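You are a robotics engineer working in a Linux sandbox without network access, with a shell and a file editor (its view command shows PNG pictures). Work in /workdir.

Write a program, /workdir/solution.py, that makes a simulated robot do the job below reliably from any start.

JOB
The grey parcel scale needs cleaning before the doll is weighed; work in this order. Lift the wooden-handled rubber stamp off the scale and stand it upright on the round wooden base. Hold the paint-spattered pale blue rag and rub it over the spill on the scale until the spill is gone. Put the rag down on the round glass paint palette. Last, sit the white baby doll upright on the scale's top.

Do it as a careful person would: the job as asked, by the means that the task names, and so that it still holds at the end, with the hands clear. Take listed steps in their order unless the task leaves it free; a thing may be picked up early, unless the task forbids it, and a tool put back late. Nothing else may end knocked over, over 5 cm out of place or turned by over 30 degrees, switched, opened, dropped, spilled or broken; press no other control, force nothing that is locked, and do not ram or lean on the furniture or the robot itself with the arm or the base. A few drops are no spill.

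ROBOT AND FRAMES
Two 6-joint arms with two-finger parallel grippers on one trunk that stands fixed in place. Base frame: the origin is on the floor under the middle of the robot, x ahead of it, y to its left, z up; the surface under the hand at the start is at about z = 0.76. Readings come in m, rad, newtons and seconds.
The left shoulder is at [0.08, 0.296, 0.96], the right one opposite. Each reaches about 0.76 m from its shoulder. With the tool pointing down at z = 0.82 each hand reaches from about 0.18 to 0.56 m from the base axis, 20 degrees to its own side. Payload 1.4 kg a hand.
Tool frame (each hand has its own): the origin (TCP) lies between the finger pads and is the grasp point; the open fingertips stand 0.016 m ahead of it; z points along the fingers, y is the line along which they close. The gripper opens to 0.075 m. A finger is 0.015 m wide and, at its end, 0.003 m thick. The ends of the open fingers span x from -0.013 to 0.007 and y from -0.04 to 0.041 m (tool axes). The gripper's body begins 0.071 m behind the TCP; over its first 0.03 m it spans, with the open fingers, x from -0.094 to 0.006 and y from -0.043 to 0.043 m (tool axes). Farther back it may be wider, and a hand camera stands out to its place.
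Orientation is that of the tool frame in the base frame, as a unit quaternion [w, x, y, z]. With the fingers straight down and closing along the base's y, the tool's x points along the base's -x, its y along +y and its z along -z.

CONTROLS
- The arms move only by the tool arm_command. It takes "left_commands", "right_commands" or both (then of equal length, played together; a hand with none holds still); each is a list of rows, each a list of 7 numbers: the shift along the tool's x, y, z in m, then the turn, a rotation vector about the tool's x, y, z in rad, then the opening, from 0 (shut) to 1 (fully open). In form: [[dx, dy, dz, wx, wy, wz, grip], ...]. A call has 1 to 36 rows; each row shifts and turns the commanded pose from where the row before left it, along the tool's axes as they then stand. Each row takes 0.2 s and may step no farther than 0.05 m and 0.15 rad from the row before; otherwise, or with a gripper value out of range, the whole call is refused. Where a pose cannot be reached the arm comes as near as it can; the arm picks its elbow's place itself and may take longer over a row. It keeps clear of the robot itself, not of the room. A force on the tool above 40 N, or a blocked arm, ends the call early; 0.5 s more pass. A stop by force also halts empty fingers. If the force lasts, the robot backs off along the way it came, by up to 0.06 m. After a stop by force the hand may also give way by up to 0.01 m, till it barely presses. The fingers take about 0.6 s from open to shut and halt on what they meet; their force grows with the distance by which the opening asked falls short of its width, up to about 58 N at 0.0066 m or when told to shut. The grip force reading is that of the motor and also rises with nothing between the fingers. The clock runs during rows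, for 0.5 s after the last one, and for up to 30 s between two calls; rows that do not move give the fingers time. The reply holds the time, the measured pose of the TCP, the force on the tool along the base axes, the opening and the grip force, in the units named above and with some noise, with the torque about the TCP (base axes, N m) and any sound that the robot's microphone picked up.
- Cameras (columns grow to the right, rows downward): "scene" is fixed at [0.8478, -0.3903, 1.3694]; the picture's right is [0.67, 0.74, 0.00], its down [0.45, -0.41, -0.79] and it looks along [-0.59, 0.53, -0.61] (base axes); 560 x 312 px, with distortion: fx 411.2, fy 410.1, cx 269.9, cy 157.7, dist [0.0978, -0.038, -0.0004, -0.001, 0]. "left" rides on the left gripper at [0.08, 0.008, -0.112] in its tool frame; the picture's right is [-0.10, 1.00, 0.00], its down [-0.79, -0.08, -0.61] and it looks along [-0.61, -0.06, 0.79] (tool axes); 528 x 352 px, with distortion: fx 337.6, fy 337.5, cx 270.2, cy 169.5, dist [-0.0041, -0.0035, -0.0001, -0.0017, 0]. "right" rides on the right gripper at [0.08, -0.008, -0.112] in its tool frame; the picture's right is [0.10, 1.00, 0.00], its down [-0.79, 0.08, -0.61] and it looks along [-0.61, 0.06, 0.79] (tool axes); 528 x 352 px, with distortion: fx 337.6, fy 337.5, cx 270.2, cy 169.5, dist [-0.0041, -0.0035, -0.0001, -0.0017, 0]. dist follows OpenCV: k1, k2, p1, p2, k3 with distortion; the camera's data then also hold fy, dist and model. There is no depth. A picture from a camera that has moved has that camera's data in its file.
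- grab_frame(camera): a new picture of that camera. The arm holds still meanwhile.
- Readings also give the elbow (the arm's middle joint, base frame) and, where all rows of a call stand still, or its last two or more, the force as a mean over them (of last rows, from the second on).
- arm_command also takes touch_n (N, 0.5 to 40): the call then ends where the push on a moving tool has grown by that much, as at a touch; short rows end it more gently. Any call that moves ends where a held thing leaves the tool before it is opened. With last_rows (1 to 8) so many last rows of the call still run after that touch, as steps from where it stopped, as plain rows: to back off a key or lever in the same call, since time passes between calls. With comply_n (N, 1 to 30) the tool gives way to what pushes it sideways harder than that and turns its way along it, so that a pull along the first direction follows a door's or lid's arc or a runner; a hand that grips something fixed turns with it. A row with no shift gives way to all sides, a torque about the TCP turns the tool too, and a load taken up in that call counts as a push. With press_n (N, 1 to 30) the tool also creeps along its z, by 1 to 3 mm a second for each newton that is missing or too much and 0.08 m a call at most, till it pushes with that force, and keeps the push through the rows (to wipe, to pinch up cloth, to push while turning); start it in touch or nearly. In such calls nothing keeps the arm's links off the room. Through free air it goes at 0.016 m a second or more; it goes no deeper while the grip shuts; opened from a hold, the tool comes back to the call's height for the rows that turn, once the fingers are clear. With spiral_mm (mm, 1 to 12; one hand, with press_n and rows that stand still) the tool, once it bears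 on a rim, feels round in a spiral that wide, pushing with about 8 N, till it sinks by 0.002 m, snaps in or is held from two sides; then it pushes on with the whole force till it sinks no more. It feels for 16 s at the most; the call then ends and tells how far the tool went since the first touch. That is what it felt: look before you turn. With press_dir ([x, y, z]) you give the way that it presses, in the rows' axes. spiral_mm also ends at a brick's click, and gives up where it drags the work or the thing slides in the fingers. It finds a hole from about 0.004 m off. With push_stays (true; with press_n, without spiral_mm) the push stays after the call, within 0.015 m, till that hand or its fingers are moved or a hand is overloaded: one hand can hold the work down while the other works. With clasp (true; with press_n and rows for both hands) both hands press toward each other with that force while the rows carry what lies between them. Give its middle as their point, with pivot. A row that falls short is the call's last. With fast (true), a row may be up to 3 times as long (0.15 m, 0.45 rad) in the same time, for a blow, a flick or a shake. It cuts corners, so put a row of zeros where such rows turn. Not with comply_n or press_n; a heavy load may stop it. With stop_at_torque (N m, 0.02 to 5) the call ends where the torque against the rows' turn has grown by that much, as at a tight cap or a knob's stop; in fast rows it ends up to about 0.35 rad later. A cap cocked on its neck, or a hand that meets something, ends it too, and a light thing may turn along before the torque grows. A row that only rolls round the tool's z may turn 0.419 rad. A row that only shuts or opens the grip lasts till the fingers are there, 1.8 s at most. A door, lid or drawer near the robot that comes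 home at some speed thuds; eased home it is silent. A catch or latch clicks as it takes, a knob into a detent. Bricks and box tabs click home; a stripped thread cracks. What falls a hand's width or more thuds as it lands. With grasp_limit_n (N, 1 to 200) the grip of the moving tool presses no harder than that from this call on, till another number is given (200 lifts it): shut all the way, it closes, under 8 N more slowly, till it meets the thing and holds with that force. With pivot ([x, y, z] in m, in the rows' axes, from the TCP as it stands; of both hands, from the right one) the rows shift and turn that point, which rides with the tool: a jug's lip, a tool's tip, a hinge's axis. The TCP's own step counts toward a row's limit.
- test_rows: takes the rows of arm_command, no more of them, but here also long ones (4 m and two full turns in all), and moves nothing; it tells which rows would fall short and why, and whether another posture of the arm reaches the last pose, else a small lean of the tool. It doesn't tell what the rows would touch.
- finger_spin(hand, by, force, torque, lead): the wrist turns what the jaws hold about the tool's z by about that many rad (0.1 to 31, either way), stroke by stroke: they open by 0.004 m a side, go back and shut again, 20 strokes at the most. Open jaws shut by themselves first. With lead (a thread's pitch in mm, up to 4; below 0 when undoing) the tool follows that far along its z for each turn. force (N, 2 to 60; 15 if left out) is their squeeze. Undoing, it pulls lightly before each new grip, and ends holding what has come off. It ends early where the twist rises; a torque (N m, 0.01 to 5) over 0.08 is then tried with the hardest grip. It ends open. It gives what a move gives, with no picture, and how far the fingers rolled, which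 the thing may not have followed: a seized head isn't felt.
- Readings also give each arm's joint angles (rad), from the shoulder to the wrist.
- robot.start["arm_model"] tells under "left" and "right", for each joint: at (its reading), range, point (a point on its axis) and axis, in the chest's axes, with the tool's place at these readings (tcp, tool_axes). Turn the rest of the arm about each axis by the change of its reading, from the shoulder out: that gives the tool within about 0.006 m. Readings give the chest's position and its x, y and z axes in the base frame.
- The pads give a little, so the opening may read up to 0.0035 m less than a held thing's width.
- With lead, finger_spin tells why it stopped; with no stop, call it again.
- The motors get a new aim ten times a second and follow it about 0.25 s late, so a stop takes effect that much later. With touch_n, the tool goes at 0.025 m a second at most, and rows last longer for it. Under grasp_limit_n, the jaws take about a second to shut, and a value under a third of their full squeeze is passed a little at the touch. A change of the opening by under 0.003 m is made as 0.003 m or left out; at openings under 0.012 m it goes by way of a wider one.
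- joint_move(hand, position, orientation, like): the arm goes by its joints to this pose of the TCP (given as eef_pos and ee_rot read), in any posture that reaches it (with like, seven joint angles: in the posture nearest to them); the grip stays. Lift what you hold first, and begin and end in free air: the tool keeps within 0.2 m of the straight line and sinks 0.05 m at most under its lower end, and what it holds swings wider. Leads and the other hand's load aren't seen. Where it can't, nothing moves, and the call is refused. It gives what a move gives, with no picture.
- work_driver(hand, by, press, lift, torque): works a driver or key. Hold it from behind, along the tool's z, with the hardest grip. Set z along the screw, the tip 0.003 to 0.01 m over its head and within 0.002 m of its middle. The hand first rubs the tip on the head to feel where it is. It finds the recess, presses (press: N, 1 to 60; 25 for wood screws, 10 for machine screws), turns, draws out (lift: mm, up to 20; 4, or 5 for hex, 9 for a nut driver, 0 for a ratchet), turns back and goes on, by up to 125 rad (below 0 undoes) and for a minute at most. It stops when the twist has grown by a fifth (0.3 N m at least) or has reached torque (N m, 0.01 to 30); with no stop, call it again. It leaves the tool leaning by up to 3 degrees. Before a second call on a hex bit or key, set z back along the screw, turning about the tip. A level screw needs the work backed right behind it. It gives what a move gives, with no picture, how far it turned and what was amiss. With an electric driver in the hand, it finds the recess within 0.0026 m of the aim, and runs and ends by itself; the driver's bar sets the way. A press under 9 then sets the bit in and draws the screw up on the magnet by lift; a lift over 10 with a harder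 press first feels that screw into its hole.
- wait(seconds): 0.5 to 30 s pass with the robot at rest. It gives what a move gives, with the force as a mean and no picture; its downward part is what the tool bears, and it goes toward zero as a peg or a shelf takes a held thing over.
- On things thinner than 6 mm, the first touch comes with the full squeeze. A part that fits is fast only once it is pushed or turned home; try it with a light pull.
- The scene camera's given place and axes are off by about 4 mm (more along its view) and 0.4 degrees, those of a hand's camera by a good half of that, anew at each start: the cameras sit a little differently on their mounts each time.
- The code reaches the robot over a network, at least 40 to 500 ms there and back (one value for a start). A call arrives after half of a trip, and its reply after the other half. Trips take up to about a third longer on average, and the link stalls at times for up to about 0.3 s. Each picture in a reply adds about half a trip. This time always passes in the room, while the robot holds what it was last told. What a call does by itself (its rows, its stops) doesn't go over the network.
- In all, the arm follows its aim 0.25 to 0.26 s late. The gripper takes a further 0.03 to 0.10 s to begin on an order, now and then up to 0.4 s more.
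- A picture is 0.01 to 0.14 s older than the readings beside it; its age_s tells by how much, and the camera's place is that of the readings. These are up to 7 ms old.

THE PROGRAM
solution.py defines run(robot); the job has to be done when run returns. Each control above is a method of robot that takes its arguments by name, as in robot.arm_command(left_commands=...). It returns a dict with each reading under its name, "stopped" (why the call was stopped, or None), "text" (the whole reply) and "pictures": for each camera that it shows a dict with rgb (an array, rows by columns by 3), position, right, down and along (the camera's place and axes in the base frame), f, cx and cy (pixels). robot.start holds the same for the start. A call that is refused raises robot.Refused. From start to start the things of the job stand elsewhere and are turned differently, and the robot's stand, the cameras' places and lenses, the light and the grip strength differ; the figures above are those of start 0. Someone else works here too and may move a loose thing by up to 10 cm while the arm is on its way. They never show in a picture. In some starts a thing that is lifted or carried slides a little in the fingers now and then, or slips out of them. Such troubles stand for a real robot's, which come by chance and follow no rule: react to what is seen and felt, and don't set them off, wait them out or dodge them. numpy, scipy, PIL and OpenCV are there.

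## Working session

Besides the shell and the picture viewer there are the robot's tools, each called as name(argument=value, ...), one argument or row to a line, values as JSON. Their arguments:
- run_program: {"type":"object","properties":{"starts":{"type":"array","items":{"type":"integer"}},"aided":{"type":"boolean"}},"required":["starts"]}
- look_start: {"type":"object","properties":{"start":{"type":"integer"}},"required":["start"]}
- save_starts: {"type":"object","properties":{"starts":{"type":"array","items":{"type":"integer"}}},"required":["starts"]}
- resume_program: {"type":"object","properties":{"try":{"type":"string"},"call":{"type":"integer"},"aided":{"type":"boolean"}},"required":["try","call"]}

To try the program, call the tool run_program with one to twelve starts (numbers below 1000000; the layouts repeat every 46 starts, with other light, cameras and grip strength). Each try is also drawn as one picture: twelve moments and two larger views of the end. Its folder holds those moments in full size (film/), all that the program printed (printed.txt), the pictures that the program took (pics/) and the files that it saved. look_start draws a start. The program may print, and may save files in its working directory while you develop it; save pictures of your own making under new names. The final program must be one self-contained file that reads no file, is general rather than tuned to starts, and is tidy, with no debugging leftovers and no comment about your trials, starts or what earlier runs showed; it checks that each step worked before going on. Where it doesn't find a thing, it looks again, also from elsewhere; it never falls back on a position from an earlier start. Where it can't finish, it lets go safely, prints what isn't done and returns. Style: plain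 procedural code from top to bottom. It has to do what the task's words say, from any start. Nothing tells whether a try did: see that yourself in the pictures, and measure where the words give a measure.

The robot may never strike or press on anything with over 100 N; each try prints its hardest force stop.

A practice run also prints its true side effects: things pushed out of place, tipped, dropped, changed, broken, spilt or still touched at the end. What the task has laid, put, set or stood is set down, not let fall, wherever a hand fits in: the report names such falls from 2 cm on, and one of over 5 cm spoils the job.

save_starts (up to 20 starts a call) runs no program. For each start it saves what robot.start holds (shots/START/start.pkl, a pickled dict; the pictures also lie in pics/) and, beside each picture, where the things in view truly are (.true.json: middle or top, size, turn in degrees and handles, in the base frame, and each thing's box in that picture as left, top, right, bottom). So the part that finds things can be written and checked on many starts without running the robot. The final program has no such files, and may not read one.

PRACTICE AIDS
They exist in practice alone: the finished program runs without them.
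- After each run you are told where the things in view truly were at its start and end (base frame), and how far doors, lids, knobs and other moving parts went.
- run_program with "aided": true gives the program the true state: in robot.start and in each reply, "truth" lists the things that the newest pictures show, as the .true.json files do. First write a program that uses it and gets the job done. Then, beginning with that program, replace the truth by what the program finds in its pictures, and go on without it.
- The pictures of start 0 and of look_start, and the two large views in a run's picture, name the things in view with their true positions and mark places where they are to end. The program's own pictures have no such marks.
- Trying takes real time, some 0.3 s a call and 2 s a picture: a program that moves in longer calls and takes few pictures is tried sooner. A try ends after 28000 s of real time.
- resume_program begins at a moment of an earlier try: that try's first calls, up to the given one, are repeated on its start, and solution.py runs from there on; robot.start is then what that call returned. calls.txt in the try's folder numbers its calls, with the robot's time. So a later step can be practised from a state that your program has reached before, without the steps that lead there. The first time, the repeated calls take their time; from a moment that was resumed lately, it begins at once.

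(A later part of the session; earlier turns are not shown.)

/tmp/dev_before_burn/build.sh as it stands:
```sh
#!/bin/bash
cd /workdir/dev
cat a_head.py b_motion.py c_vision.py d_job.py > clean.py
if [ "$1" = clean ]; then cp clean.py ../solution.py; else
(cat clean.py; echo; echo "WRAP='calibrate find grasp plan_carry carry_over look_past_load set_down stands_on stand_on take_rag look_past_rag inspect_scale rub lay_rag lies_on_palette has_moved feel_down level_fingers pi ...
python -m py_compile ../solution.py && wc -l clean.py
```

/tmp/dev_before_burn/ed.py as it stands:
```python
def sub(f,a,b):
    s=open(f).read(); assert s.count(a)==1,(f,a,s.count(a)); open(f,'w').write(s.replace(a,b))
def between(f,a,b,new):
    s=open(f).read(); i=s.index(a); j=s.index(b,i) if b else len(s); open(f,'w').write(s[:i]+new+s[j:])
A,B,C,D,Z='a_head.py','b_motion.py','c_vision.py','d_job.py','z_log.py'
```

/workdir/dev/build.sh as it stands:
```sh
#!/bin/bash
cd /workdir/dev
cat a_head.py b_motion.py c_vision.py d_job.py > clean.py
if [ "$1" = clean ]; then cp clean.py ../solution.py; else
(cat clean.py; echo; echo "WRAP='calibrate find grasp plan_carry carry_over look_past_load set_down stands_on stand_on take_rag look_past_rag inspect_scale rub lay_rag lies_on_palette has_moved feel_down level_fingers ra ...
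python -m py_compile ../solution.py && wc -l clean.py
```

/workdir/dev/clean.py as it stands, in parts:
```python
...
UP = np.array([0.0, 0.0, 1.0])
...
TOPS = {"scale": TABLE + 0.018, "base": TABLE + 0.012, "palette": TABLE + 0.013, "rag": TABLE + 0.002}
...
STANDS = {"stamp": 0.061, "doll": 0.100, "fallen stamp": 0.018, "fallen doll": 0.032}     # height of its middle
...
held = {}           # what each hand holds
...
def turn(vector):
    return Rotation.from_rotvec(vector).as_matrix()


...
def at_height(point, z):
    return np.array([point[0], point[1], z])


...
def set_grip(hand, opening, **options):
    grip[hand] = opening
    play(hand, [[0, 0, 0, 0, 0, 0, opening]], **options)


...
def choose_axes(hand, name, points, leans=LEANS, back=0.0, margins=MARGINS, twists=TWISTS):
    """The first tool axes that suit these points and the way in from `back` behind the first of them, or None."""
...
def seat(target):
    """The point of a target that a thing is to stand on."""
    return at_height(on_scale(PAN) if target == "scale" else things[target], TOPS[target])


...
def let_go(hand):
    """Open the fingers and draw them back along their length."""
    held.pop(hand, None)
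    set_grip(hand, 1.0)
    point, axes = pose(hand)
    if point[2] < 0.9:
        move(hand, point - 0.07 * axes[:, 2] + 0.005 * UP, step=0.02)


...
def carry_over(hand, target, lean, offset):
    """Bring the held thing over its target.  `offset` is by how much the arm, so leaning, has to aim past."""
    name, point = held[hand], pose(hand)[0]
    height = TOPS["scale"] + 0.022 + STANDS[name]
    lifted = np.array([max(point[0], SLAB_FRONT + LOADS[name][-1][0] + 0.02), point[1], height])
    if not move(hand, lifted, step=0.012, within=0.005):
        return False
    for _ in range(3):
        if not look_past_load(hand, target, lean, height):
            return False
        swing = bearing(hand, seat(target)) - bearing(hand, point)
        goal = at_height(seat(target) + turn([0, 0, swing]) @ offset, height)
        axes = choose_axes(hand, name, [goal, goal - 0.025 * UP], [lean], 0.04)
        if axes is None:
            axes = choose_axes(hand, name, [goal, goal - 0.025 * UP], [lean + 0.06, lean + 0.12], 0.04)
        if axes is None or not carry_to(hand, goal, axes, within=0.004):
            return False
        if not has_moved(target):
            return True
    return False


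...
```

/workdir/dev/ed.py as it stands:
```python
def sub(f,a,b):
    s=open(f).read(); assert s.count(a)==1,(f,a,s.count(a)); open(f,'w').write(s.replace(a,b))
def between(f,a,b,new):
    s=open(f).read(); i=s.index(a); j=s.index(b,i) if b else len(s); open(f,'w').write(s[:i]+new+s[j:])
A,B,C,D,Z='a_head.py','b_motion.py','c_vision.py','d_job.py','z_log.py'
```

```bash
cd /workdir/dev; cat a_head.py b_motion.py
```

```text
"""Clean the parcel scale and sit the doll on it.

Order of work: stamp from the scale to the wooden base, wipe the spill with the rag,
rag to the palette, doll onto the scale.  Lengths are in metres, in the base frame.
A thing's place is (x, y, z, yaw): that of its top, or of the stamp's knob or the doll's head.
"""
import functools
import itertools

import cv2
import numpy as np
from scipy.optimize import least_squares
from scipy.spatial.transform import Rotation

UP = np.array([0.0, 0.0, 1.0])
HANDS = ("left", "right")

# The flat things.
TABLE = 0.76
TOPS = {"scale": TABLE + 0.018, "base": TABLE + 0.012, "palette": TABLE + 0.013, "rag": TABLE + 0.002}
RADII = {"scale": 0.085, "base": 0.049, "palette": 0.085, "rag": 0.099}
SYMMETRY = {"scale": 2 * np.pi, "rag": np.pi / 2}
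SCALE_HALF = np.array([0.110, 0.085])
PAN = np.array([0.018, 0.0, 0.0])                     # middle of the weighing top, in the scale's axes
RUB_HALF = 0.058                                      # the fingers stay this near to that middle
DISPLAY, BUTTON = (-0.085, 0.0), (-0.086, -0.054)

# The tall things are held by a ball: the stamp's knob, the doll's head.  After a slip they may lie.
FALLEN = {"stamp": "fallen stamp", "doll": "fallen doll"}
BALLS = {"stamp": 0.0155, "doll": 0.0285, "fallen stamp": 0.0155, "fallen doll": 0.0285}
STANDS = {"stamp": 0.061, "doll": 0.100, "fallen stamp": 0.018, "fallen doll": 0.032}     # height of its middle
NECKS = {"stamp": 0.2, "doll": 0.35}                  # radii under that middle where the neck begins
GRIPS = {"stamp": (0.023, 0.039), "doll": (0.044, 0.070), "rag": (0.001, 0.011)}
# What hangs under the TCP when a thing is held, as rings: (radius, height).
LOADS = {"stamp": [(0.015, 0.012), (0.035, -0.04), (0.035, -0.061)],
         "doll": [(0.028, 0.015), (0.065, -0.04), (0.075, -0.1)],
         "fallen stamp": [(0.07, 0.015), (0.07, -0.03), (0.04, -0.07)],
         "fallen doll": [(0.1, 0.03), (0.12, -0.04), (0.08, -0.11)],
         "rag": [(0.03, 0.0), (0.045, -0.06), (0.045, -0.125)]}
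# The hand's lean before and after it raises a fallen thing; any flatter, it would come too near the table.
RAISINGS = {"stamp": np.radians([(30, -60), (20, -62), (10, -62)]),
            "doll": np.radians([(30, -60), (40, -50), (20, -70), (10, -72), (0, -72)])}

# Where an empty hand looks at a thing from: so far beside its usual place, so far short of it.
VIEWPOINTS = ((0.0, 0.0), (0.0, -0.06), (0.07, 0.06), (-0.07, 0.06))
# Where a hand with the stamp or the doll sees its target from: so far short of it, so far beside it.
OUTLOOKS = {"stamp": [(0.10, 0.13), (0.05, 0.12), (0.15, 0.17)], "doll": [(0.15, 0.09), (0.20, 0.12), (0.11, 0.07)]}

# Vision.
CELL = 0.003                                          # of top views
FAINT_EDGE = 0.01
TRUST = {"scale": 60, "base": 8, "palette": 8, "rag": 2, "stamp": 12, "doll": 5}
GOOD = {"scale": 0.7, "base": 0.82, "palette": 0.75, "rag": 0.55, "stamp": 0.92, "doll": 0.72,
        "fallen stamp": 0.72, "fallen doll": 0.72}
FAIR = {"scale": 0.56, "base": 0.62, "palette": 0.38, "rag": 0.45}      # will do where a part is hidden
SHIFTS = {"scale": 0.028, "base": 0.02, "palette": 0.02, "rag": 0.02}   # least that the scene camera is sure of

# The robot.
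TRAVEL_HEIGHT = 0.945                                 # the whole hand is higher than the doll here
LOOK_HEIGHT = 0.975
SLAB_FRONT, SLAB_TOP = 0.16, 0.855                    # of the slab that carries the arms
PAD_X = -0.003                                        # the middle of the finger pads, along the tool's x
WRIST = np.array([-0.044, 0.0, -0.240])               # the wrist's pitch joint, in tool axes
REACH = 0.5                                           # from shoulder to wrist, short of a stretched arm
FARTHEST = 0.7                                        # from an arm's first axis to a thing that it can work on
LEANS = np.radians([0, 8, 16, 22, 28, 34, 40, 46, 52, 58, -10, -20])
TWISTS = (0.0, 0.3, -0.3, 0.6, -0.6, 0.9, -0.9)       # of the hand against the arm's heading
SWERVES = (0.0, 0.3, -0.3)                            # of the hand from its best attitude to a fallen thing
MARGINS = (0.018, 0.003)                              # room wanted, room needed
TIGHT_MARGINS = (0.008, 0.0)                          # the same round a fallen thing

robot = None
now = {}            # newest readings
grip = {}           # opening last asked of each hand
held = {}           # what each hand holds
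pivot = {}          # each arm's upright first axis
bias = {}           # each calibrated hand's true axes in its read axes, and its true place less the read one
tints = {}          # the table's colour in each camera's pictures
things = {}         # each thing's place when last seen
overview = {}       # each thing's place when last seen by the scene camera
crumpled = set()    # the rag, once it has been pinched


# ---------------------------------------------------------------- geometry

def turn(vector):
    return Rotation.from_rotvec(vector).as_matrix()


def flat(vector):
    return np.linalg.norm(np.asarray(vector)[..., :2], axis=-1)


def ramp(value, zero, one):
    return np.clip((value - zero) / (one - zero), 0.0, 1.0)


def at_height(point, z):
    return np.array([point[0], point[1], z])


def heading(angle):
    return np.array([np.cos(angle), np.sin(angle), 0.0])


def attitude(yaw, lean):
    """Tool axes: fingers down, then leaning toward the heading yaw."""
    return turn([0, 0, yaw]) @ turn([0, -lean, 0]) @ np.diag([-1.0, 1.0, -1.0])


def bearing(hand, point):
    """Heading of a point as seen from the arm's first axis."""
    return np.arctan2(point[1] - pivot[hand][1], point[0] - pivot[hand][0])


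def polar(hand, distance, angle, z):
    return at_height(pivot[hand] + distance * heading(angle), z)


def on_scale(points):
    """From the scale's axes to the base frame."""
    return things["scale"][:3] + points @ turn([0, 0, things["scale"][3]]).T


def floor(points):
    """Height of the surface under these points."""
    height = np.full(points.shape[:-1], TABLE)
    if "scale" in things:
        local = (points - things["scale"][:3]) @ turn([0, 0, things["scale"][3]])
        height = np.where((abs(local[..., :2]) < SCALE_HALF).all(-1), TOPS["scale"], height)
    if "base" in things:
        height = np.where(flat(points - things["base"][:3]) < RADII["base"], TOPS["base"], height)
    return height


def kind(name):
    """What a thing is, fallen or not."""
    return name.removeprefix("fallen ")


def load_points(name):
    return np.array([at_height(radius * heading(k * np.pi / 6), z) for radius, z in LOADS[name] for k in range(12)])


# ---------------------------------------------------------------- moving the arms

def read_pose(hand):
    w, x, y, z = now[hand + "_ee_rot"]
    return np.array(now[hand + "_eef_pos"]), Rotation.from_quat([x, y, z, w]).as_matrix()


def pose(hand):
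    """The tool's pose, freed of the error that its camera has shown."""
    (point, axes), (spin, shift) = read_pose(hand), bias.get(hand, (np.eye(3), 0.0))
    return point + shift, axes @ spin


def as_read(hand, point, axes):
    spin, shift = bias.get(hand, (np.eye(3), 0.0))
    return point - shift, axes @ spin.T


def path(hand, start, end, step=0.03):
    """Poses from start to end, in an arc round the arm's first axis."""
    (p0, axes0), (p1, axes1) = start, end
    a0, a1 = bearing(hand, p0), bearing(hand, p1)
    r0, r1 = flat(p0 - pivot[hand]), flat(p1 - pivot[hand])
    twist = Rotation.from_matrix(axes0.T @ turn([0, 0, a0 - a1]) @ axes1).as_rotvec()
    length = np.linalg.norm([r1 - r0, (a1 - a0) * max(r0, r1), p1[2] - p0[2]])
    count = int(max(length / step, (np.linalg.norm(twist) + abs(a1 - a0)) / 0.13)) + 1
    return [(polar(hand, r0 + t * (r1 - r0), a0 + t * (a1 - a0), p0[2] + t * (p1[2] - p0[2])),
             turn([0, 0, t * (a1 - a0)]) @ axes0 @ turn(t * twist)) for t in np.arange(1, count + 1) / count]


def path_through(hand, stops, step=0.03):
    return [p for start, end in zip([pose(hand)] + stops, stops) for p in path(hand, start, end, step)]


def rows_through(hand, poses):
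    poses = [as_read(hand, *p) for p in poses]
    rows = []
    for (p0, axes0), (p1, axes1) in zip([read_pose(hand)] + poses, poses):
        spin = Rotation.from_matrix(axes0.T @ axes1).as_rotvec()
        rows.append([float(v) for v in (*axes0.T @ (p1 - p0), *spin, grip[hand])])
    return rows


def fills_grip(hand, name):
    """Whether the shut fingers stand as far apart as they do with this thing between them."""
    narrowest, widest = GRIPS[kind(name)]
    return narrowest < now[hand + "_opening"] < widest


def has_lost(hand):
    """Whether a thing has left the fingers; it is then noted as being under them."""
    if hand not in held or fills_grip(hand, held[hand]):
        return False
    name = held.pop(hand)
    things[name] = np.append(at_height(pose(hand)[0], things[name][2]), 0.0)
    return True


def play(hand, rows, **options):
    """Run rows.  Returns whether they ran to their end without anything leaving the fingers."""
    for first in range(0, len(rows), 36):
        if has_lost(hand):
            return False
        now.update(robot.arm_command(**{hand + "_commands": rows[first:first + 36]}, **options))
        stopped = now["stopped"]
        if stopped and hand in held:
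            now.update(robot.wait(seconds=1.5))         # emptied fingers take this long to shut
        if has_lost(hand) or stopped:
            return False
    return True


def move(hand, point, axes=None, step=0.03, within=None):
    """Move the tool; with `within`, make up for the soft joints till it is that near."""
    goal = (np.array(point[:3]), pose(hand)[1] if axes is None else axes)
    for _ in range(4):
        if not play(hand, rows_through(hand, path_through(hand, [goal], step))):
            return False
        if within is None or not within < np.linalg.norm(pose(hand)[0] - goal[0]) < 0.04:
            break
    return True


def nudge(hand, shift):
    """Shift the commanded pose by a small vector of the base frame."""
    return play(hand, [[float(v) for v in (*read_pose(hand)[1].T @ shift, 0, 0, 0, grip[hand])]])


def set_grip(hand, opening, **options):
    grip[hand] = opening
    play(hand, [[0, 0, 0, 0, 0, 0, opening]], **options)


def travel(hand, point, axes, within=None):
    """Go to a pose by way of the height at which the hand clears everything."""
    if pose(hand)[0][2] < TRAVEL_HEIGHT - 0.012:
        if not move(hand, at_height(pose(hand)[0], TRAVEL_HEIGHT), within=0.012):
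            return False
    if point[2] < TRAVEL_HEIGHT - 0.012 and not move(hand, at_height(point, TRAVEL_HEIGHT), axes, step=0.04):
        return False
    return move(hand, point, axes, step=0.04, within=within)


def park(hand):
    """Take the hand up and out to its own side."""
    side = 0.7 * np.sign(pivot[hand][1])
    point = polar(hand, 0.22, side, 0.98)
    return np.linalg.norm(pose(hand)[0] - point) < 0.03 or travel(hand, point, attitude(side, 0.0))


def feel_down(hand, lowest, force=6.0):
    """Lower the tool in small steps till it stands still and presses with `force`.

    Friction in the joints shows both as force and as short stalls, so both signs are needed.
    Returns whether the tool met something above `lowest`."""
    if not nudge(hand, -0.01 * UP):
        return False
    heights = [pose(hand)[0][2]]
    while heights[-1] > lowest and nudge(hand, -0.003 * UP):
        heights.append(pose(hand)[0][2])
        stalled = np.sum(np.array(heights) < heights[-1] + 0.0025) - 1
        push = now[hand + "_wrist_force"][2]
        if stalled >= force / 1.2 or (stalled >= 2 and push > force) or push > force + 8:
            return True
    return False


def level_fingers(hand):
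    """Roll the open hand off the fingertip that it bears on, till the other one bears too."""
    last = 0.0
    for _ in range(6):
        torque = read_pose(hand)[1][:, 0] @ now[hand + "_wrist_torque"]
        if abs(torque) < 0.15 or torque * last < 0:
            return
        play(hand, [[0, 0, 0.0007, 0.025 if torque > 0 else -0.025, 0, 0, grip[hand]]])
        last = torque


# ---------------------------------------------------------------- choosing how to hold the hand

def hand_points(opening):
    """Points on the outside of the gripper and its camera, in tool axes."""
    points = [(x, y, z) for x in (-0.094, -0.044, 0.006) for y in (-0.045, 0, 0.045) for z in (-0.071, -0.1)]
    points += [(x, y, z) for x in (0.06, 0.1) for y in (-0.03, 0, 0.03) for z in (-0.095, -0.135)]
    points += [(0.03, 0, -0.12), (-0.01, 0, -0.17), (0.0, 0, -0.24)]
    finger = [(0, 0.003, 0.016), (0, 0.008, -0.015), (0, 0.025, -0.05), (-0.05, 0.012, -0.035)]
    return np.array(points + [(x, side * (y + opening / 2), z) for x, y, z in finger for side in (-1, 1)])


def room(hand, name, poses):
    """Least room of a hand at work on one thing: to the slab, the other tall things and the end of its reach."""
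    shape = hand_points(now[hand + "_opening"] if hand in held else 0.075)
    points = np.vstack([point + shape @ axes.T for point, axes in poses]
                       + [point + load_points(name) for point, _ in poses if held.get(hand) in BALLS])
    wrists = np.array([point + axes @ WRIST - pivot[hand] for point, axes in (as_read(hand, *p) for p in poses)])
    gaps = [REACH - np.hypot(flat(wrists) - 0.02, wrists[:, 2]),
            np.maximum(points[:, 0] - SLAB_FRONT, points[:, 2] - SLAB_TOP)]
    for other in BALLS.keys() & things.keys() - {name}:
        ball, radius, foot = things[other][:3], BALLS[other], LOADS[other][-1][0]
        for wide, top in ((radius + 0.004, radius + 0.003), (foot, -0.03)):
            gaps.append(np.maximum(flat(points - ball) - wide, points[:, 2] - ball[2] - top))
    return np.concatenate(gaps).min()


def feasible(hand, poses):
    """Whether the arm, coming from above, gets to these poses."""
    angle = bearing(hand, poses[0][0])
    entry = (polar(hand, 0.3, angle, TRAVEL_HEIGHT), attitude(angle, 0.2))
    return "short" not in robot.test_rows(**{hand + "_commands": rows_through(hand, [entry] + poses)})["text"]


def suits(hand, name, poses, margin):
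    return room(hand, name, poses) > margin and feasible(hand, poses)


def choose_axes(hand, name, points, leans=LEANS, back=0.0, margins=MARGINS, twists=TWISTS):
    """The first tool axes that suit these points and the way in from `back` behind the first of them, or None."""
    angle = bearing(hand, points[0])
    for margin, lean, twist in itertools.product(margins, leans, twists):
        axes = attitude(angle + twist, lean)
        way_in = [points[0] - share * back * axes[:, 2] - margin / 2 * heading(angle) for share in (1.0, 0.5)]
        if suits(hand, name, [(point, axes) for point in [*way_in, *points]], margin):
            return axes
    return None
```

```bash
cd /workdir/dev; cat c_vision.py; cat v_clean.py; cat t_ragoff.py
```

```text
# ---------------------------------------------------------------- pictures

def project(view, points):
    local = (points - view["eye"]) @ view["axes"]
    return local[..., :2] / np.maximum(local[..., 2:], 0.02) * view["focal"] + view["centre"]


def sample(image, pixels):
    """Image values at these pixels; zero outside the picture."""
    rows = pixels.reshape(-1, pixels.shape[-2], 2).astype(np.float32)
    values = [cv2.remap(image, rows[first:first + 30000], None, cv2.INTER_LINEAR)
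              for first in range(0, len(rows), 30000)]
    return np.concatenate(values).reshape(pixels.shape[:-1] + image.shape[2:])


def grid(middle, half, step):
    """Points of a level square round `middle`; x grows with the first index, y with the second."""
    offsets = np.arange(-round(half / step), round(half / step) + 1) * step
    return np.asarray(middle)[:3] + np.stack(np.meshgrid(offsets, offsets, [0.0], indexing="ij"), -1)[:, :, 0]


def tilted(view, tilt):
    """The view with its camera tipped about the TCP, by angles about the picture's level axes."""
    right = at_height(view["axes"][:, 0], 0.0)
    spin = turn((tilt[0] * right + tilt[1] * np.cross(UP, right)) / np.linalg.norm(right))
    return {**view, "axes": spin @ view["axes"], "eye": view["tcp"] + spin @ (view["eye"] - view["tcp"]),
            "tipped": spin @ view["tipped"]}


def hide(view, points):
    """Mark what lies behind the hull of these points as not in sight."""
    hull = cv2.convexHull(np.clip(project(view, points), -3000, 3000).astype(np.int32))
    cv2.fillConvexPoly(view["clear"], hull, 0.0)
    cv2.polylines(view["clear"], [hull], True, 0.0, 16)


def hide_gripper(view, hand):
    point, axes = pose(hand)
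    gap = now[hand + "_opening"] / 2
    finger = np.array([(0.007, 0, 0.014), (0.007, 0.003, 0.014), (0.007, 0.007, -0.012), (0.007, 0.025, -0.05),
                       (0.007, 0.025, -0.07), (-0.012, 0, 0.012), (-0.08, 0, -0.07), (0.007, 0, -0.07)])
    for side in (-1, 1):
        hide(view, point + (finger + (0, gap, 0)) * (1, side, 1) @ axes.T)
    body = np.array([(x, y, -0.068) for x in (-0.094, 0.007) for y in (-0.08, 0.08)])
    hide(view, point + body @ axes.T)
    if hand in held:
        hide(view, point + load_points(held[hand]))


def burnt_out(picture):
    return np.mean(picture["rgb"].min(2) >= 250)


def grab(camera):
    """A picture, or the least burnt out of several: the exposure differs from one to the next."""
    pictures = []
    while len(pictures) < 7 and all(burnt_out(picture) > 0.015 for picture in pictures):
        pictures.append(robot.grab_frame(camera=camera)["pictures"][camera])
    return min(pictures, key=burnt_out)


def look(camera):
    """Take a picture.  Its colours become (light, warmth, green) in logs, the table's being zero."""
    picture = grab(camera)
    focal = np.array([picture["f"], picture.get("fy", picture["f"])])
    centre = np.array([picture["cx"], picture["cy"]])
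    lens = np.array([[focal[0], 0, centre[0]], [0, focal[1], centre[1]], [0, 0, 1]])
    distortion = np.array(picture.get("dist", [0.0] * 5))
    rgb = cv2.undistort(picture["rgb"].astype(np.float32), lens, distortion)
    inside = cv2.undistort(np.ones(rgb.shape[:2], np.float32), lens, distortion) > 0.99
    left, _, right = np.linalg.svd(np.array([picture["right"], picture["down"], picture["along"]]).T)
    view = {"axes": left @ right, "eye": np.array(picture["position"]), "focal": focal, "centre": centre,
            "clear": inside.astype(np.float32), "tcp": np.array(picture["position"]), "tipped": np.eye(3),
            "hand": None}
    if camera in HANDS:
        (read_point, read_axes), (point, axes) = read_pose(camera), pose(camera)
        spin = axes @ read_axes.T
        view.update(axes=spin @ view["axes"], eye=point + spin @ (view["eye"] - read_point), tcp=point, hand=camera)
        hide_gripper(view, camera)
    logs = np.log(cv2.GaussianBlur(rgb, (0, 0), 0.8) + 3.0)
    colour = logs @ np.array([[1 / 3, 1, -0.5], [1 / 3, 0, 1], [1 / 3, -1, -0.5]], np.float32)
    tints.setdefault(camera, []).append(table_colour(colour[view["clear"] > 0]))
    view["colour"] = colour - np.float32([tints[camera][-1][0], *np.median(tints[camera], axis=0)[1:]])
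    return view


def table_colour(colours):
    """The commonest colour among the lighter ones."""
    colours = colours[::7]
    middle = np.median(colours[colours[:, 0] > np.median(colours[:, 0])], axis=0)
    for _ in range(5):
        weights = np.exp(-0.5 * (((colours - middle) / (0.25, 0.06, 0.06)) ** 2).sum(1)) + 1e-12
        middle = np.average(colours, axis=0, weights=weights)
    return middle


def slopes(colour, blur):
    smooth = cv2.GaussianBlur(colour, (0, 0), blur)
    return cv2.Sobel(smooth, -1, 1, 0) * (blur / 8), cv2.Sobel(smooth, -1, 0, 1) * (blur / 8)


def edges(colour, clear, blur):
    """Edge field: its length is near 1 on a clear edge, its angle twice that of the edge's normal."""
    across, down = slopes(colour, blur)
    around = np.ones((2 * round(1.2 * blur) + 1,) * 2)
    steepest = cv2.dilate((across ** 2 + down ** 2).sum(2), around)
    weight = (cv2.erode(clear, around) > 0.9) / (steepest + FAINT_EDGE ** 2)
    field = np.dstack([(across ** 2 - down ** 2).sum(2), 2 * (across * down).sum(2)]) * weight[..., None]
    return (field - 0.7 * cv2.GaussianBlur(field, (0, 0), 4 * blur)).astype(np.float32)


def doubled(directions):
    """Unit vectors at twice the angle of these."""
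    a, b = directions[..., 0], directions[..., 1]
    return np.stack([a * a - b * b, 2 * a * b], -1) / (a * a + b * b + 1e-12)[..., None]


def likeness(name, colour):
    """How well colours suit a thing, from 0 to 1."""
    light, warmth, green = np.moveaxis(colour, -1, 0)
    if kind(name) == "doll":
        return ramp(abs(warmth + 0.07), 0.13, 0.06) * ramp(abs(green), 0.08, 0.04) * ramp(light, -2.0, -1.4)
    if name == "base":
        return ramp(warmth, 0.08, 0.18) * ramp(abs(green - 0.06), 0.2, 0.12) * ramp(light, -1.4, -0.9)
    wood = ramp(warmth, 0.2, 0.4) * ramp(abs(green - 0.07), 0.35, 0.2) * ramp(light, -3.2, -2.6)
    if kind(name) == "stamp":
        return wood
    if name == "scale":
        return np.maximum(wood, ramp(warmth, -0.01, -0.05) * ramp(light, -1.1, -0.7))
    return np.maximum(ramp(warmth, -0.03, -0.09) * ramp(light, -1.1, -0.7), ramp(abs(green), 0.15, 0.3))


# ---------------------------------------------------------------- finding things in a picture

def rounded_outline(half_x, half_y, corner, step, middle=(0.0, 0.0)):
    """Points round a level rectangle with round corners, and their outward normals."""
    points, normals = [], []
    for quarter, (depth, width) in enumerate([(half_x, half_y), (half_y, half_x)] * 2):
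        spin, inner = turn([0, 0, quarter * np.pi / 2]), np.array([depth - corner, width - corner, 0])
        sides, bends = round(2 * inner[1] / step), round(corner * np.pi / 2 / step)
        for k in range(sides):
            points.append(spin @ (depth, inner[1] * ((2 * k + 1) / sides - 1), 0))
            normals.append(spin[:, 0])
        for k in range(bends):
            normal = heading((k + 0.5) / bends * np.pi / 2)
            points.append(spin @ (inner + corner * normal))
            normals.append(spin @ normal)
    return np.stack([np.array(points) + (*middle, 0), np.array(normals)])


OUTLINES = {
    "scale": np.hstack([rounded_outline(*SCALE_HALF, 0.018, 0.008),
                        rounded_outline(0.012, 0.030, 0.0, 0.006, DISPLAY),
                        rounded_outline(0.009, 0.009, 0.009, 0.005, BUTTON)]),
    "base": rounded_outline(*[RADII["base"]] * 3, 0.006),
    "palette": rounded_outline(*[RADII["palette"]] * 3, 0.008),
    "rag": rounded_outline(*[RADII["rag"]] * 2, 0.0, 0.008),
}


def ball_outline(name, middles, eye):
    """Points round the visible rim of knobs or heads, their outward normals, and which are free of the neck."""
    rays = middles - eye
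    distance = np.linalg.norm(rays, axis=-1, keepdims=True)
    first = np.cross(rays, UP) + (1e-6, 0, 0)
    first /= np.linalg.norm(first, axis=-1, keepdims=True)
    angles = np.linspace(0, 2 * np.pi, 40, endpoint=False)[:, None]
    normals = np.cos(angles) * first[..., None, :] + np.sin(angles) * np.cross(rays / distance, first)[..., None, :]
    radius = BALLS[name] / np.sqrt(np.maximum(1 - (BALLS[name] / distance) ** 2, 0.1))
    return middles[..., None, :] + normals * radius[..., None], normals, normals[..., 2] > -NECKS.get(name, 1.0)


def outline(name, place, eye):
    if name in BALLS:
        return ball_outline(name, place[:3], eye)
    points, normals = OUTLINES[name] @ turn([0, 0, place[3]]).T
    if name == "base" and eye is not None:      # on the near side, the outline is that of its foot
        points = points - np.outer(1 + normals @ at_height(eye - place[:3], 0) / flat(eye - place[:3]), 0.006 * UP)
    return points + place[:3], normals, np.ones(len(points), bool)


def peaks(scores, count, apart):
    """Indices of the highest scores that are some cells apart."""
    scores, found = scores.copy(), []
    for _ in range(count):
        row, column = np.unravel_index(scores.argmax(), scores.shape)
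        found.append((row, column))
        cv2.circle(scores, (int(column), int(row)), apart, -1.0, -1)
    return found


@functools.cache
def template(name, yaw):
    """A flat thing from above, in cells: two layers for its outline and one for its colour."""
    points, normals, _ = outline(name, np.array([0, 0, 0, yaw]), None)
    margin = int(flat(OUTLINES[name][0]).max() / CELL) + 6
    layers = np.zeros((2 * margin + 1, 2 * margin + 1, 3), np.float32)
    cells = np.round(points[:, 1::-1] / CELL).astype(np.int32) + margin
    layers[cells[:, 1], cells[:, 0], :2] = doubled(normals[:, 1::-1]) / len(points)
    inside = cv2.fillConvexPoly(np.zeros(layers.shape[:2]), cv2.convexHull(cells), 1.0)
    around = cv2.dilate(inside, cv2.getStructuringElement(cv2.MORPH_ELLIPSE, (11, 11))) - inside
    layers[..., 2] = 0.6 * inside / inside.sum() - 0.3 * around / around.sum()
    return layers


def flat_guesses(view, name, middle, half):
    """Scores and places (x, y, z, yaw) where a top view looks most like a flat thing."""
    margin = len(template(name, 0.0)) // 2
    cells = grid(at_height(middle, TOPS[name]), half + margin * CELL, CELL)
    pixels = project(view, cells)
    colour, clear = sample(cv2.blur(view["colour"], (3, 3)), pixels), sample(view["clear"], pixels)
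    layers = np.dstack([1.5 * cv2.GaussianBlur(edges(colour, clear, 0.8), (0, 0), 0.9),
                        (likeness(name, colour) - 0.5) * clear]).astype(np.float32)
    yaws = np.arange(0, SYMMETRY.get(name, 0.01), 0.08)
    scores = np.array([cv2.matchTemplate(layers, template(name, yaw), cv2.TM_CCORR) for yaw in yaws])
    if name == "scale":                         # its display more likely faces the robot
        scores += 0.02 * np.cos(yaws)[:, None, None] - 0.02
    best, turns, cells = scores.max(0), scores.argmax(0), cells[margin:-margin, margin:-margin]
    return [(best[at], np.append(cells[at], yaws[turns[at]])) for at in peaks(best, 3, margin // 2)]


def ball_guesses(view, name, middle, half):
    """Scores and places where the picture looks most like a knob or a head."""
    level = grid(at_height(middle, STANDS[name]), half, BALLS[name] / 7)
    level += floor(level)[..., None] * UP
    filled = likeness(name, view["colour"]) * view["clear"]
    guesses = []
    for lift in (-0.008, 0.0, 0.008) if view["hand"] else (0.0,):
        cells = level + lift * UP
        middles = project(view, cells)
        likely = sample(cv2.blur(filled, (15, 15)), middles) > 0.25
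        if not likely.any():
            continue
        points, _, free = ball_outline(name, cells[likely], view["eye"])
        pixels = project(view, points)
        outward = pixels - middles[likely][:, None]
        field = edges(view["colour"], view["clear"], max(1.0, np.percentile(flat(outward), 75) / 14))
        evidence = (sample(field, pixels) * doubled(outward)).sum(-1)
        scores = np.zeros(likely.shape)
        scores[likely] = (evidence * free).sum(-1) / free.sum(-1) * sample(filled, pixels - 0.3 * outward).mean(-1)
        guesses += [(scores[at], np.append(cells[at], 0.0)) for at in peaks(scores, 3, 7)]
    return guesses


def rim(view, name, place):
    """A thing's outline in the picture: pixels, their normals, and which of them count."""
    points, normals, free = outline(name, place, view["eye"])
    along = np.cross(normals, points - view["eye"] if name in BALLS else UP)
    pixels = project(view, points)
    tangents = project(view, points + 1e-3 * along) - pixels
    return pixels, tangents[:, ::-1] * (1, -1) / (flat(tangents)[:, None] + 1e-12), free


def leeway(view, name, place):
    """How many pixels a first guess of the outline may be off."""
    return 0.25 * BALLS.get(name, 0.028) * view["focal"][0] / np.linalg.norm(place[:3] - view["eye"])


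def fit_outline(view, name, place, tilt=(0.0, 0.0), loose=0.002):
    """Pull a thing's outline onto the picture's edges, while the camera may tip by about `loose`.

    Returns the thing's place and the camera's tilt."""
    state = np.array([*place, *tilt])
    usual = np.array([place[2], place[3], 0, 0])
    spread = np.array([0.005 + 0.2 * loose if view["hand"] else 0.001, 1.0, loose, loose])
    smooth = cv2.GaussianBlur(view["colour"], (0, 0), 0.8)
    span, steps = leeway(view, name, place), np.linspace(-1, 1, 41)
    for reach in (span, 0.6 * span, 0.35 * span, 0.25 * span):
        pixels, normals, free = rim(tilted(view, state[4:]), name, state[:4])
        lines = pixels[:, None] + max(reach, 2.0) * steps[:, None] * normals[:, None]
        change = sample(smooth, lines + normals[:, None]) - sample(smooth, lines - normals[:, None])
        pull = np.linalg.norm(change, axis=-1) * (1 - 0.5 * steps ** 2)
        targets = lines[np.arange(len(lines)), pull.argmax(1)]
        weights = ramp(pull.max(1), 0.0, 0.06) * free * (sample(view["clear"], lines).min(1) > 0.9)
        weights *= np.sqrt(TRUST[kind(name)] / len(weights))

        def misses(state):
            pixels = rim(tilted(view, state[4:]), name, state[:4])[0]
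            off = ((pixels - targets) * normals).sum(1) / (0.4 + 0.08 * span)
            return np.append(weights * off / (1 + off ** 2) ** 0.25, (state[2:] - usual) / spread)

        state = least_squares(misses, state, x_scale=0.01, max_nfev=8).x
    return state[:4], state[4:]


def rating(view, name, place):
    """From 0 to 1: how well the outline lies on edges and encloses the thing's colours."""
    pixels, normals, free = rim(view, name, place)
    seen = free & (sample(view["clear"], pixels) > 0.9)
    if seen.sum() < 0.25 * free.sum():
        return 0.0
    blur = max(1.0, leeway(view, name, place) / 5)
    sharp = (sample(edges(view["colour"], view["clear"], blur), pixels) * doubled(normals)).sum(-1)
    lines = pixels + np.multiply.outer((-0.7 * blur, 0, 0.7 * blur), normals)
    across, down = (sample(slope, lines) for slope in slopes(view["colour"], blur))
    square = ((across * normals[:, :1] + down * normals[:, 1:]) ** 2).sum(-1)
    askew = ((across * normals[:, 1:] - down * normals[:, :1]) ** 2).sum(-1)
    aligned = (square / (square + 4 * askew + 0.36 * FAINT_EDGE ** 2)).max(0)
    middle = project(view, place[:3])
    within = middle + np.multiply.outer((0.3, 0.6, 0.85), pixels - middle)
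    clear = sample(view["clear"], within)
    filling = (likeness(name, sample(view["colour"], within)) * clear).sum() / (clear.sum() + 1)
    return (0.83 * (aligned - 0.4) + 0.8 * sharp)[seen].sum() / (seen.sum() + 0.05 * free.sum()) * ramp(filling, 0, 0.7)


def misplaced(name, place):
    """Whether a thing at this place would be out of reach, or lie on a flat one that is surer to be told."""
    if all(flat(place[:3] - pivot[hand]) > FARTHEST for hand in HANDS):
        return True
    order = list(RADII)
    return name in RADII and any(flat(place - things[other]) < 0.75 * (RADII[name] + RADII[other])
                                 for other in order[:order.index(name)] if other in things)


def rightly_marked(view, name, place):
    """Whether a rag at this place shows red paint, unlike other pale squares, and a head none, unlike the palette."""
    if name == "rag":
        pixels = project(view, place[:3] + grid(np.zeros(3), RADII["rag"] - 0.01, CELL) @ turn([0, 0, place[3]]).T)
    elif kind(name) == "doll":
        middle = project(view, place[:3])
        pixels = middle + np.multiply.outer(np.linspace(0.15, 0.85, 6), rim(view, name, place)[0] - middle)
    else:
        return True
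    green = sample(view["colour"], pixels)[sample(view["clear"], pixels) > 0.9, 2]
    if not len(green):
        return False
    if name == "rag":
        return np.mean(green < -0.15) > 0.008
    return np.mean(abs(green) > 0.08) < 0.08 and np.median(green) < 0.009


def bare_glass(cells, colour):
    """Which cells of a top view show the palette itself."""
    if "palette" not in things:
        return np.zeros(cells.shape[:-1], bool)
    return (flat(cells - things["palette"][:3]) < RADII["palette"] + 0.012) & (colour[..., 1] < -0.05)


def locate_heap(view, middle):
    """The place of the crumpled rag close to `middle`, a patch full of folds with a few red spatters; or None."""
    cells = grid(at_height(middle, TABLE + 0.025), 0.15, CELL)
    pixels = project(view, cells)
    colour = sample(cv2.blur(view["colour"], (3, 3)), pixels)
    clear = (cv2.erode(sample(view["clear"], pixels), np.ones((5, 5))) > 0.9).astype(np.float32)
    across, down = slopes(colour, 0.8)
    glass = cv2.morphologyEx(bare_glass(cells, colour).astype(np.uint8), cv2.MORPH_CLOSE, np.ones((7, 7)))
    folds = ramp(np.sqrt((across ** 2 + down ** 2).sum(2)), 0.003, 0.008) * clear * (1 - 0.6 * glass)
    red = ramp(cv2.blur((colour[..., 2] < -0.15) * clear, (35, 35)), 0, 0.004)
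    scores = cv2.GaussianBlur(folds, (0, 0), 9) / np.maximum(cv2.GaussianBlur(clear, (0, 0), 9), 0.6)
    scores = scores * (0.7 + 0.3 * red) - 0.3 * (flat(cells - middle[:3]) / 0.1) ** 2
    best = peaks(scores, 1, 1)[0]
    return np.append(at_height(cells[best], TOPS["rag"]), 0.0) if scores[best] > 0.55 else None


def locate(view, name, middle, half=0.13, expected=True, needed=GOOD):
    """A thing's place as a picture shows it round `middle`, where it may be `expected`; or None.

    A camera that isn't calibrated yet may be tipped by several degrees; the view is put right."""
    unsure = view["hand"] is not None and view["hand"] not in bias
    leaning = held.get(view["hand"]) in BALLS
    loose = 0.08 if unsure else 0.06 if leaning else 0.01 if view["hand"] and name == "scale" else 0.002
    guess = ball_guesses if name in BALLS else flat_guesses
    guesses = [(score, place, (pitch, 0.0)) for pitch in (np.radians([-6, -3, 0, 3, 6]) if unsure else [0.0])
               for score, place in guess(tilted(view, (pitch, 0.0)), name, middle, half) if not misplaced(name, place)]
    if expected and name in BALLS:
        guesses += [(score, place, (0.0, 0.0)) for score, place in guess(view, name, middle, 0.012)[::3]]
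    guesses.sort(key=lambda g: -g[0] - 0.15 * expected * ramp(flat(g[1][:2] - middle[:2]), 0.04, 0.02))
    best, result = needed[name], None
    for score, place, tilt in guesses[:5]:
        place, tilt = fit_outline(view, name, place, tilt, loose)
        merit = (rating(tilted(view, tilt), name, place) + 0.5 * score
                 + 0.2 * expected * ramp(flat(place[:2] - middle[:2]), 0.04, 0.02))
        if merit > best and rightly_marked(tilted(view, tilt), name, place):
            best, result = merit, (place, tilt)
    if result is None:
        return None
    view.update(tilted(view, result[1]))
    return result[0]


def spot(view, name, middle=None, half=0.13, beyond=0.0, needed=GOOD):
    """Look for a thing round `middle` or else round its last place; note where it is, if `beyond` that place."""
    place = locate(view, name, things[name] if middle is None else middle, half, middle is None, needed)
    if place is not None and (not beyond or flat(place - things[name]) > beyond):
        things[name] = place
    return place is not None


def body_signs(view, name, points):
    """How much the picture looks like a thing's body at these points, by colour and shading, and which it shows."""
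    across, down = slopes(view["colour"], 1.5)
    shading = cv2.blur(ramp(np.sqrt((across ** 2 + down ** 2).sum(2)), 0.004, 0.015), (9, 9))
    pixels = project(view, points)
    clear = sample(view["clear"], pixels)
    return np.array([sample(likeness(name, view["colour"]) * shading, pixels) * clear, clear])


def stains(view):
    """Points of the scale's top, in its own axes, that this picture shows stained."""
    cells = grid(PAN, 0.078, 0.0015)
    pixels = project(view, on_scale(cells))
    colour = sample(cv2.GaussianBlur(view["colour"], (0, 0), 1.0), pixels)
    seen = (sample(view["clear"], pixels) > 0.9) & (abs(cells[..., 1]) < 0.074)
    if not seen.any():
        return cells[seen]
    clean = np.percentile(colour[seen], 35, axis=0)
    over = colour - clean
    return cells[seen & (over[..., 1] > 0.07 + 0.3 * ramp(over[..., 0], 0.1, 0.4))]
import sys,glob,json,re,cv2,numpy as np
def crop(f,p,half,size=210):
    c=json.load(open(f[:-4]+'.json')); im=cv2.imread(f); d=np.array(p)-c['position']; z=d@c['along']
    u,v=c['cx']+c['f']*(d@c['right'])/z,c['cy']+c['f']*(d@c['down'])/z; s=size/(2*half*c['f']/z)
    out=cv2.warpAffine(im,np.array([[s,0,size/2-s*u],[0,s,size/2-s*v]]),(size,size))
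    return np.clip(out*max(1,190/np.percentile(out,95)),0,255).astype(np.uint8)
tiles=[]
for d in sorted(glob.glob(f'/workdir/runs/{sys.argv[1]}_*')):
    P=sorted(glob.glob(d+'/pics/*.png')); L=[i for i,f in enumerate(P) if f.endswith('left.png')][-1]
    R=[f for f in P[L:] if f.endswith('right.png')]
    if not R: print('skipped',d); continue
    def ahead(f,k,z):
        c=json.load(open(f[:-4]+'.json')); r=np.array(c['along'])-k*np.array(c['down']); return c['position']+r*(z-c['position'][2])/r[2]
    row=[crop(R[0],ahead(R[0],0.2,0.778),0.14),crop(P[L],ahead(P[L],0.2,0.778),0.15),crop(R[-1],ahead(R[-1],0.15,0.8),0.16)]
    cv2.putText(row[0],d.split('start')[-1],(3,16),0,0.55,(0,255,255),2); tiles.append(np.hstack(row))
if len(tiles)%2: tiles.append(tiles[0]*0)
cv2.imwrite('m2.png',np.vstack([np.hstack(tiles[i:i+2]) for i in range(0,len(tiles),2)]))
import glob,pickle,numpy as np,sys
out=[]
for d in sorted(glob.glob('/workdir/runs/*/shots.pkl')):
    run=d.split('/')[3]
    if not int(sys.argv[1])<=int(run[:3])<=int(sys.argv[2]): continue
    S=[s for s in pickle.load(open(d,'rb')) if 'lies_on_palette' in s.get('tag','') and s['truth']]
    if not S: continue
    T={t['name']:t for t in S[0]['truth'] if 'top' not in t}
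    out.append((run,*(1e3*(np.array(T['paint rag']['centre'])-T['glass lid palette']['centre'])[:2]).round()))
A=np.array([o[1:] for o in out]); r=np.hypot(*A.T)
print(len(A),'mean',A.mean(0).round(1),'sd',A.std(0).round(1),'dist pct',np.percentile(r,[50,75,90,100]).round())
print([out[i] for i in np.argsort(-r)[:10]])
```

```bash
cd /workdir/runs; ls -d *3146* *7020* *8013*; for d in *3146* *7020* *8013*; do echo "== $d"; ls $d | head -20; done; grep -il "fell\|dropped\|let fall" */*.txt | head -20
```

```text
046_start3146
047_start3146
048_start3146
049_start3146
059_start7020
060_start7020
061_start7020
062_start7020
063_start7020
064_start7020
067_start8013
068_start8013
069_start8013
== 046_start3146
calls.txt
film
film.png
log.txt
pics
printed.txt
shots.pkl
solution.py
== 047_start3146
calls.txt
film
film.png
log.txt
pics
printed.txt
shots.pkl
solution.py
== 048_start3146
calls.txt
film
film.png
log.txt
pics
printed.txt
shots.pkl
solution.py
== 049_start3146
calls.txt
film
film.png
log.txt
pics
printed.txt
shots.pkl
solution.py
== 059_start7020
calls.txt
film
film.png
pics
printed.txt
solution.py
== 060_start7020
calls.txt
film
film.png
log.txt
pics
printed.txt
shots.pkl
solution.py
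== 061_start7020
calls.txt
film
film.png
log.txt
pics
printed.txt
shots.pkl
solution.py
== 062_start7020
calls.txt
film
film.png
log.txt
pics
printed.txt
shots.pkl
solution.py
== 063_start7020
calls.txt
film
film.png
log.txt
pics
printed.txt
shots.pkl
solution.py
== 064_start7020
calls.txt
film
film.png
log.txt
pics
printed.txt
shots.pkl
solution.py
== 067_start8013
calls.txt
film
film.png
pics
printed.txt
solution.py
== 068_start8013
calls.txt
film
film.png
log.txt
pics
printed.txt
shots.pkl
solution.py
== 069_start8013
calls.txt
film
film.png
log.txt
pics
printed.txt
shots.pkl
solution.py
012_start46006/log.txt
012_start4604/log.txt
012_start462/log.txt
012_start470/log.txt
012_start9205/log.txt
012_start923/log.txt
```

```bash
cd /workdir/dev; python - <<'E'
from ed import *
sub(D,'''    """Open the fingers and draw them back along their length."""
    held.pop(hand, None)
    set_grip(hand, 1.0)
''','''    """Open the fingers and draw them back along their length.  Opening wide, they would drag the rag aside."""
    set_grip(hand, 0.35 if held.pop(hand, None) == "rag" else 1.0)
''')
sub(D,'''        goal = at_height(seat(target) + turn([0, 0, swing]) @ offset, height)
        axes = choose_axes(hand, name, [goal, goal - 0.025 * UP], [lean], 0.04)
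        if axes is None:
            axes = choose_axes(hand, name, [goal, goal - 0.025 * UP], [lean + 0.06, lean + 0.12], 0.04)
''','''        standing = at_height(seat(target) + turn([0, 0, swing]) @ offset, TOPS[target] + STANDS[name])
        goal = standing + 0.03 * UP
        axes = choose_axes(hand, name, [goal, standing], [lean], 0.04)
        if axes is None:
            axes = choose_axes(hand, name, [goal, standing], [lean + 0.06, lean + 0.12], 0.04)
''')
E
./build.sh clean; awk 'length>120' clean.py; diff ../solution_clean_v5.py ../solution.py
```

```text
1249 clean.py
869,871c869,870
<     """Open the fingers and draw them back along their length."""
<     held.pop(hand, None)
<     set_grip(hand, 1.0)
---
>     """Open the fingers and draw them back along their length.  Opening wide, they would drag the rag aside."""
>     set_grip(hand, 0.35 if held.pop(hand, None) == "rag" else 1.0)
932,933c931,933
<         goal = at_height(seat(target) + turn([0, 0, swing]) @ offset, height)
<         axes = choose_axes(hand, name, [goal, goal - 0.025 * UP], [lean], 0.04)
---
>         standing = at_height(seat(target) + turn([0, 0, swing]) @ offset, TOPS[target] + STANDS[name])
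>         goal = standing + 0.03 * UP
>         axes = choose_axes(hand, name, [goal, standing], [lean], 0.04)
935c935
<             axes = choose_axes(hand, name, [goal, goal - 0.025 * UP], [lean + 0.06, lean + 0.12], 0.04)
---
>             axes = choose_axes(hand, name, [goal, standing], [lean + 0.06, lean + 0.12], 0.04)
```

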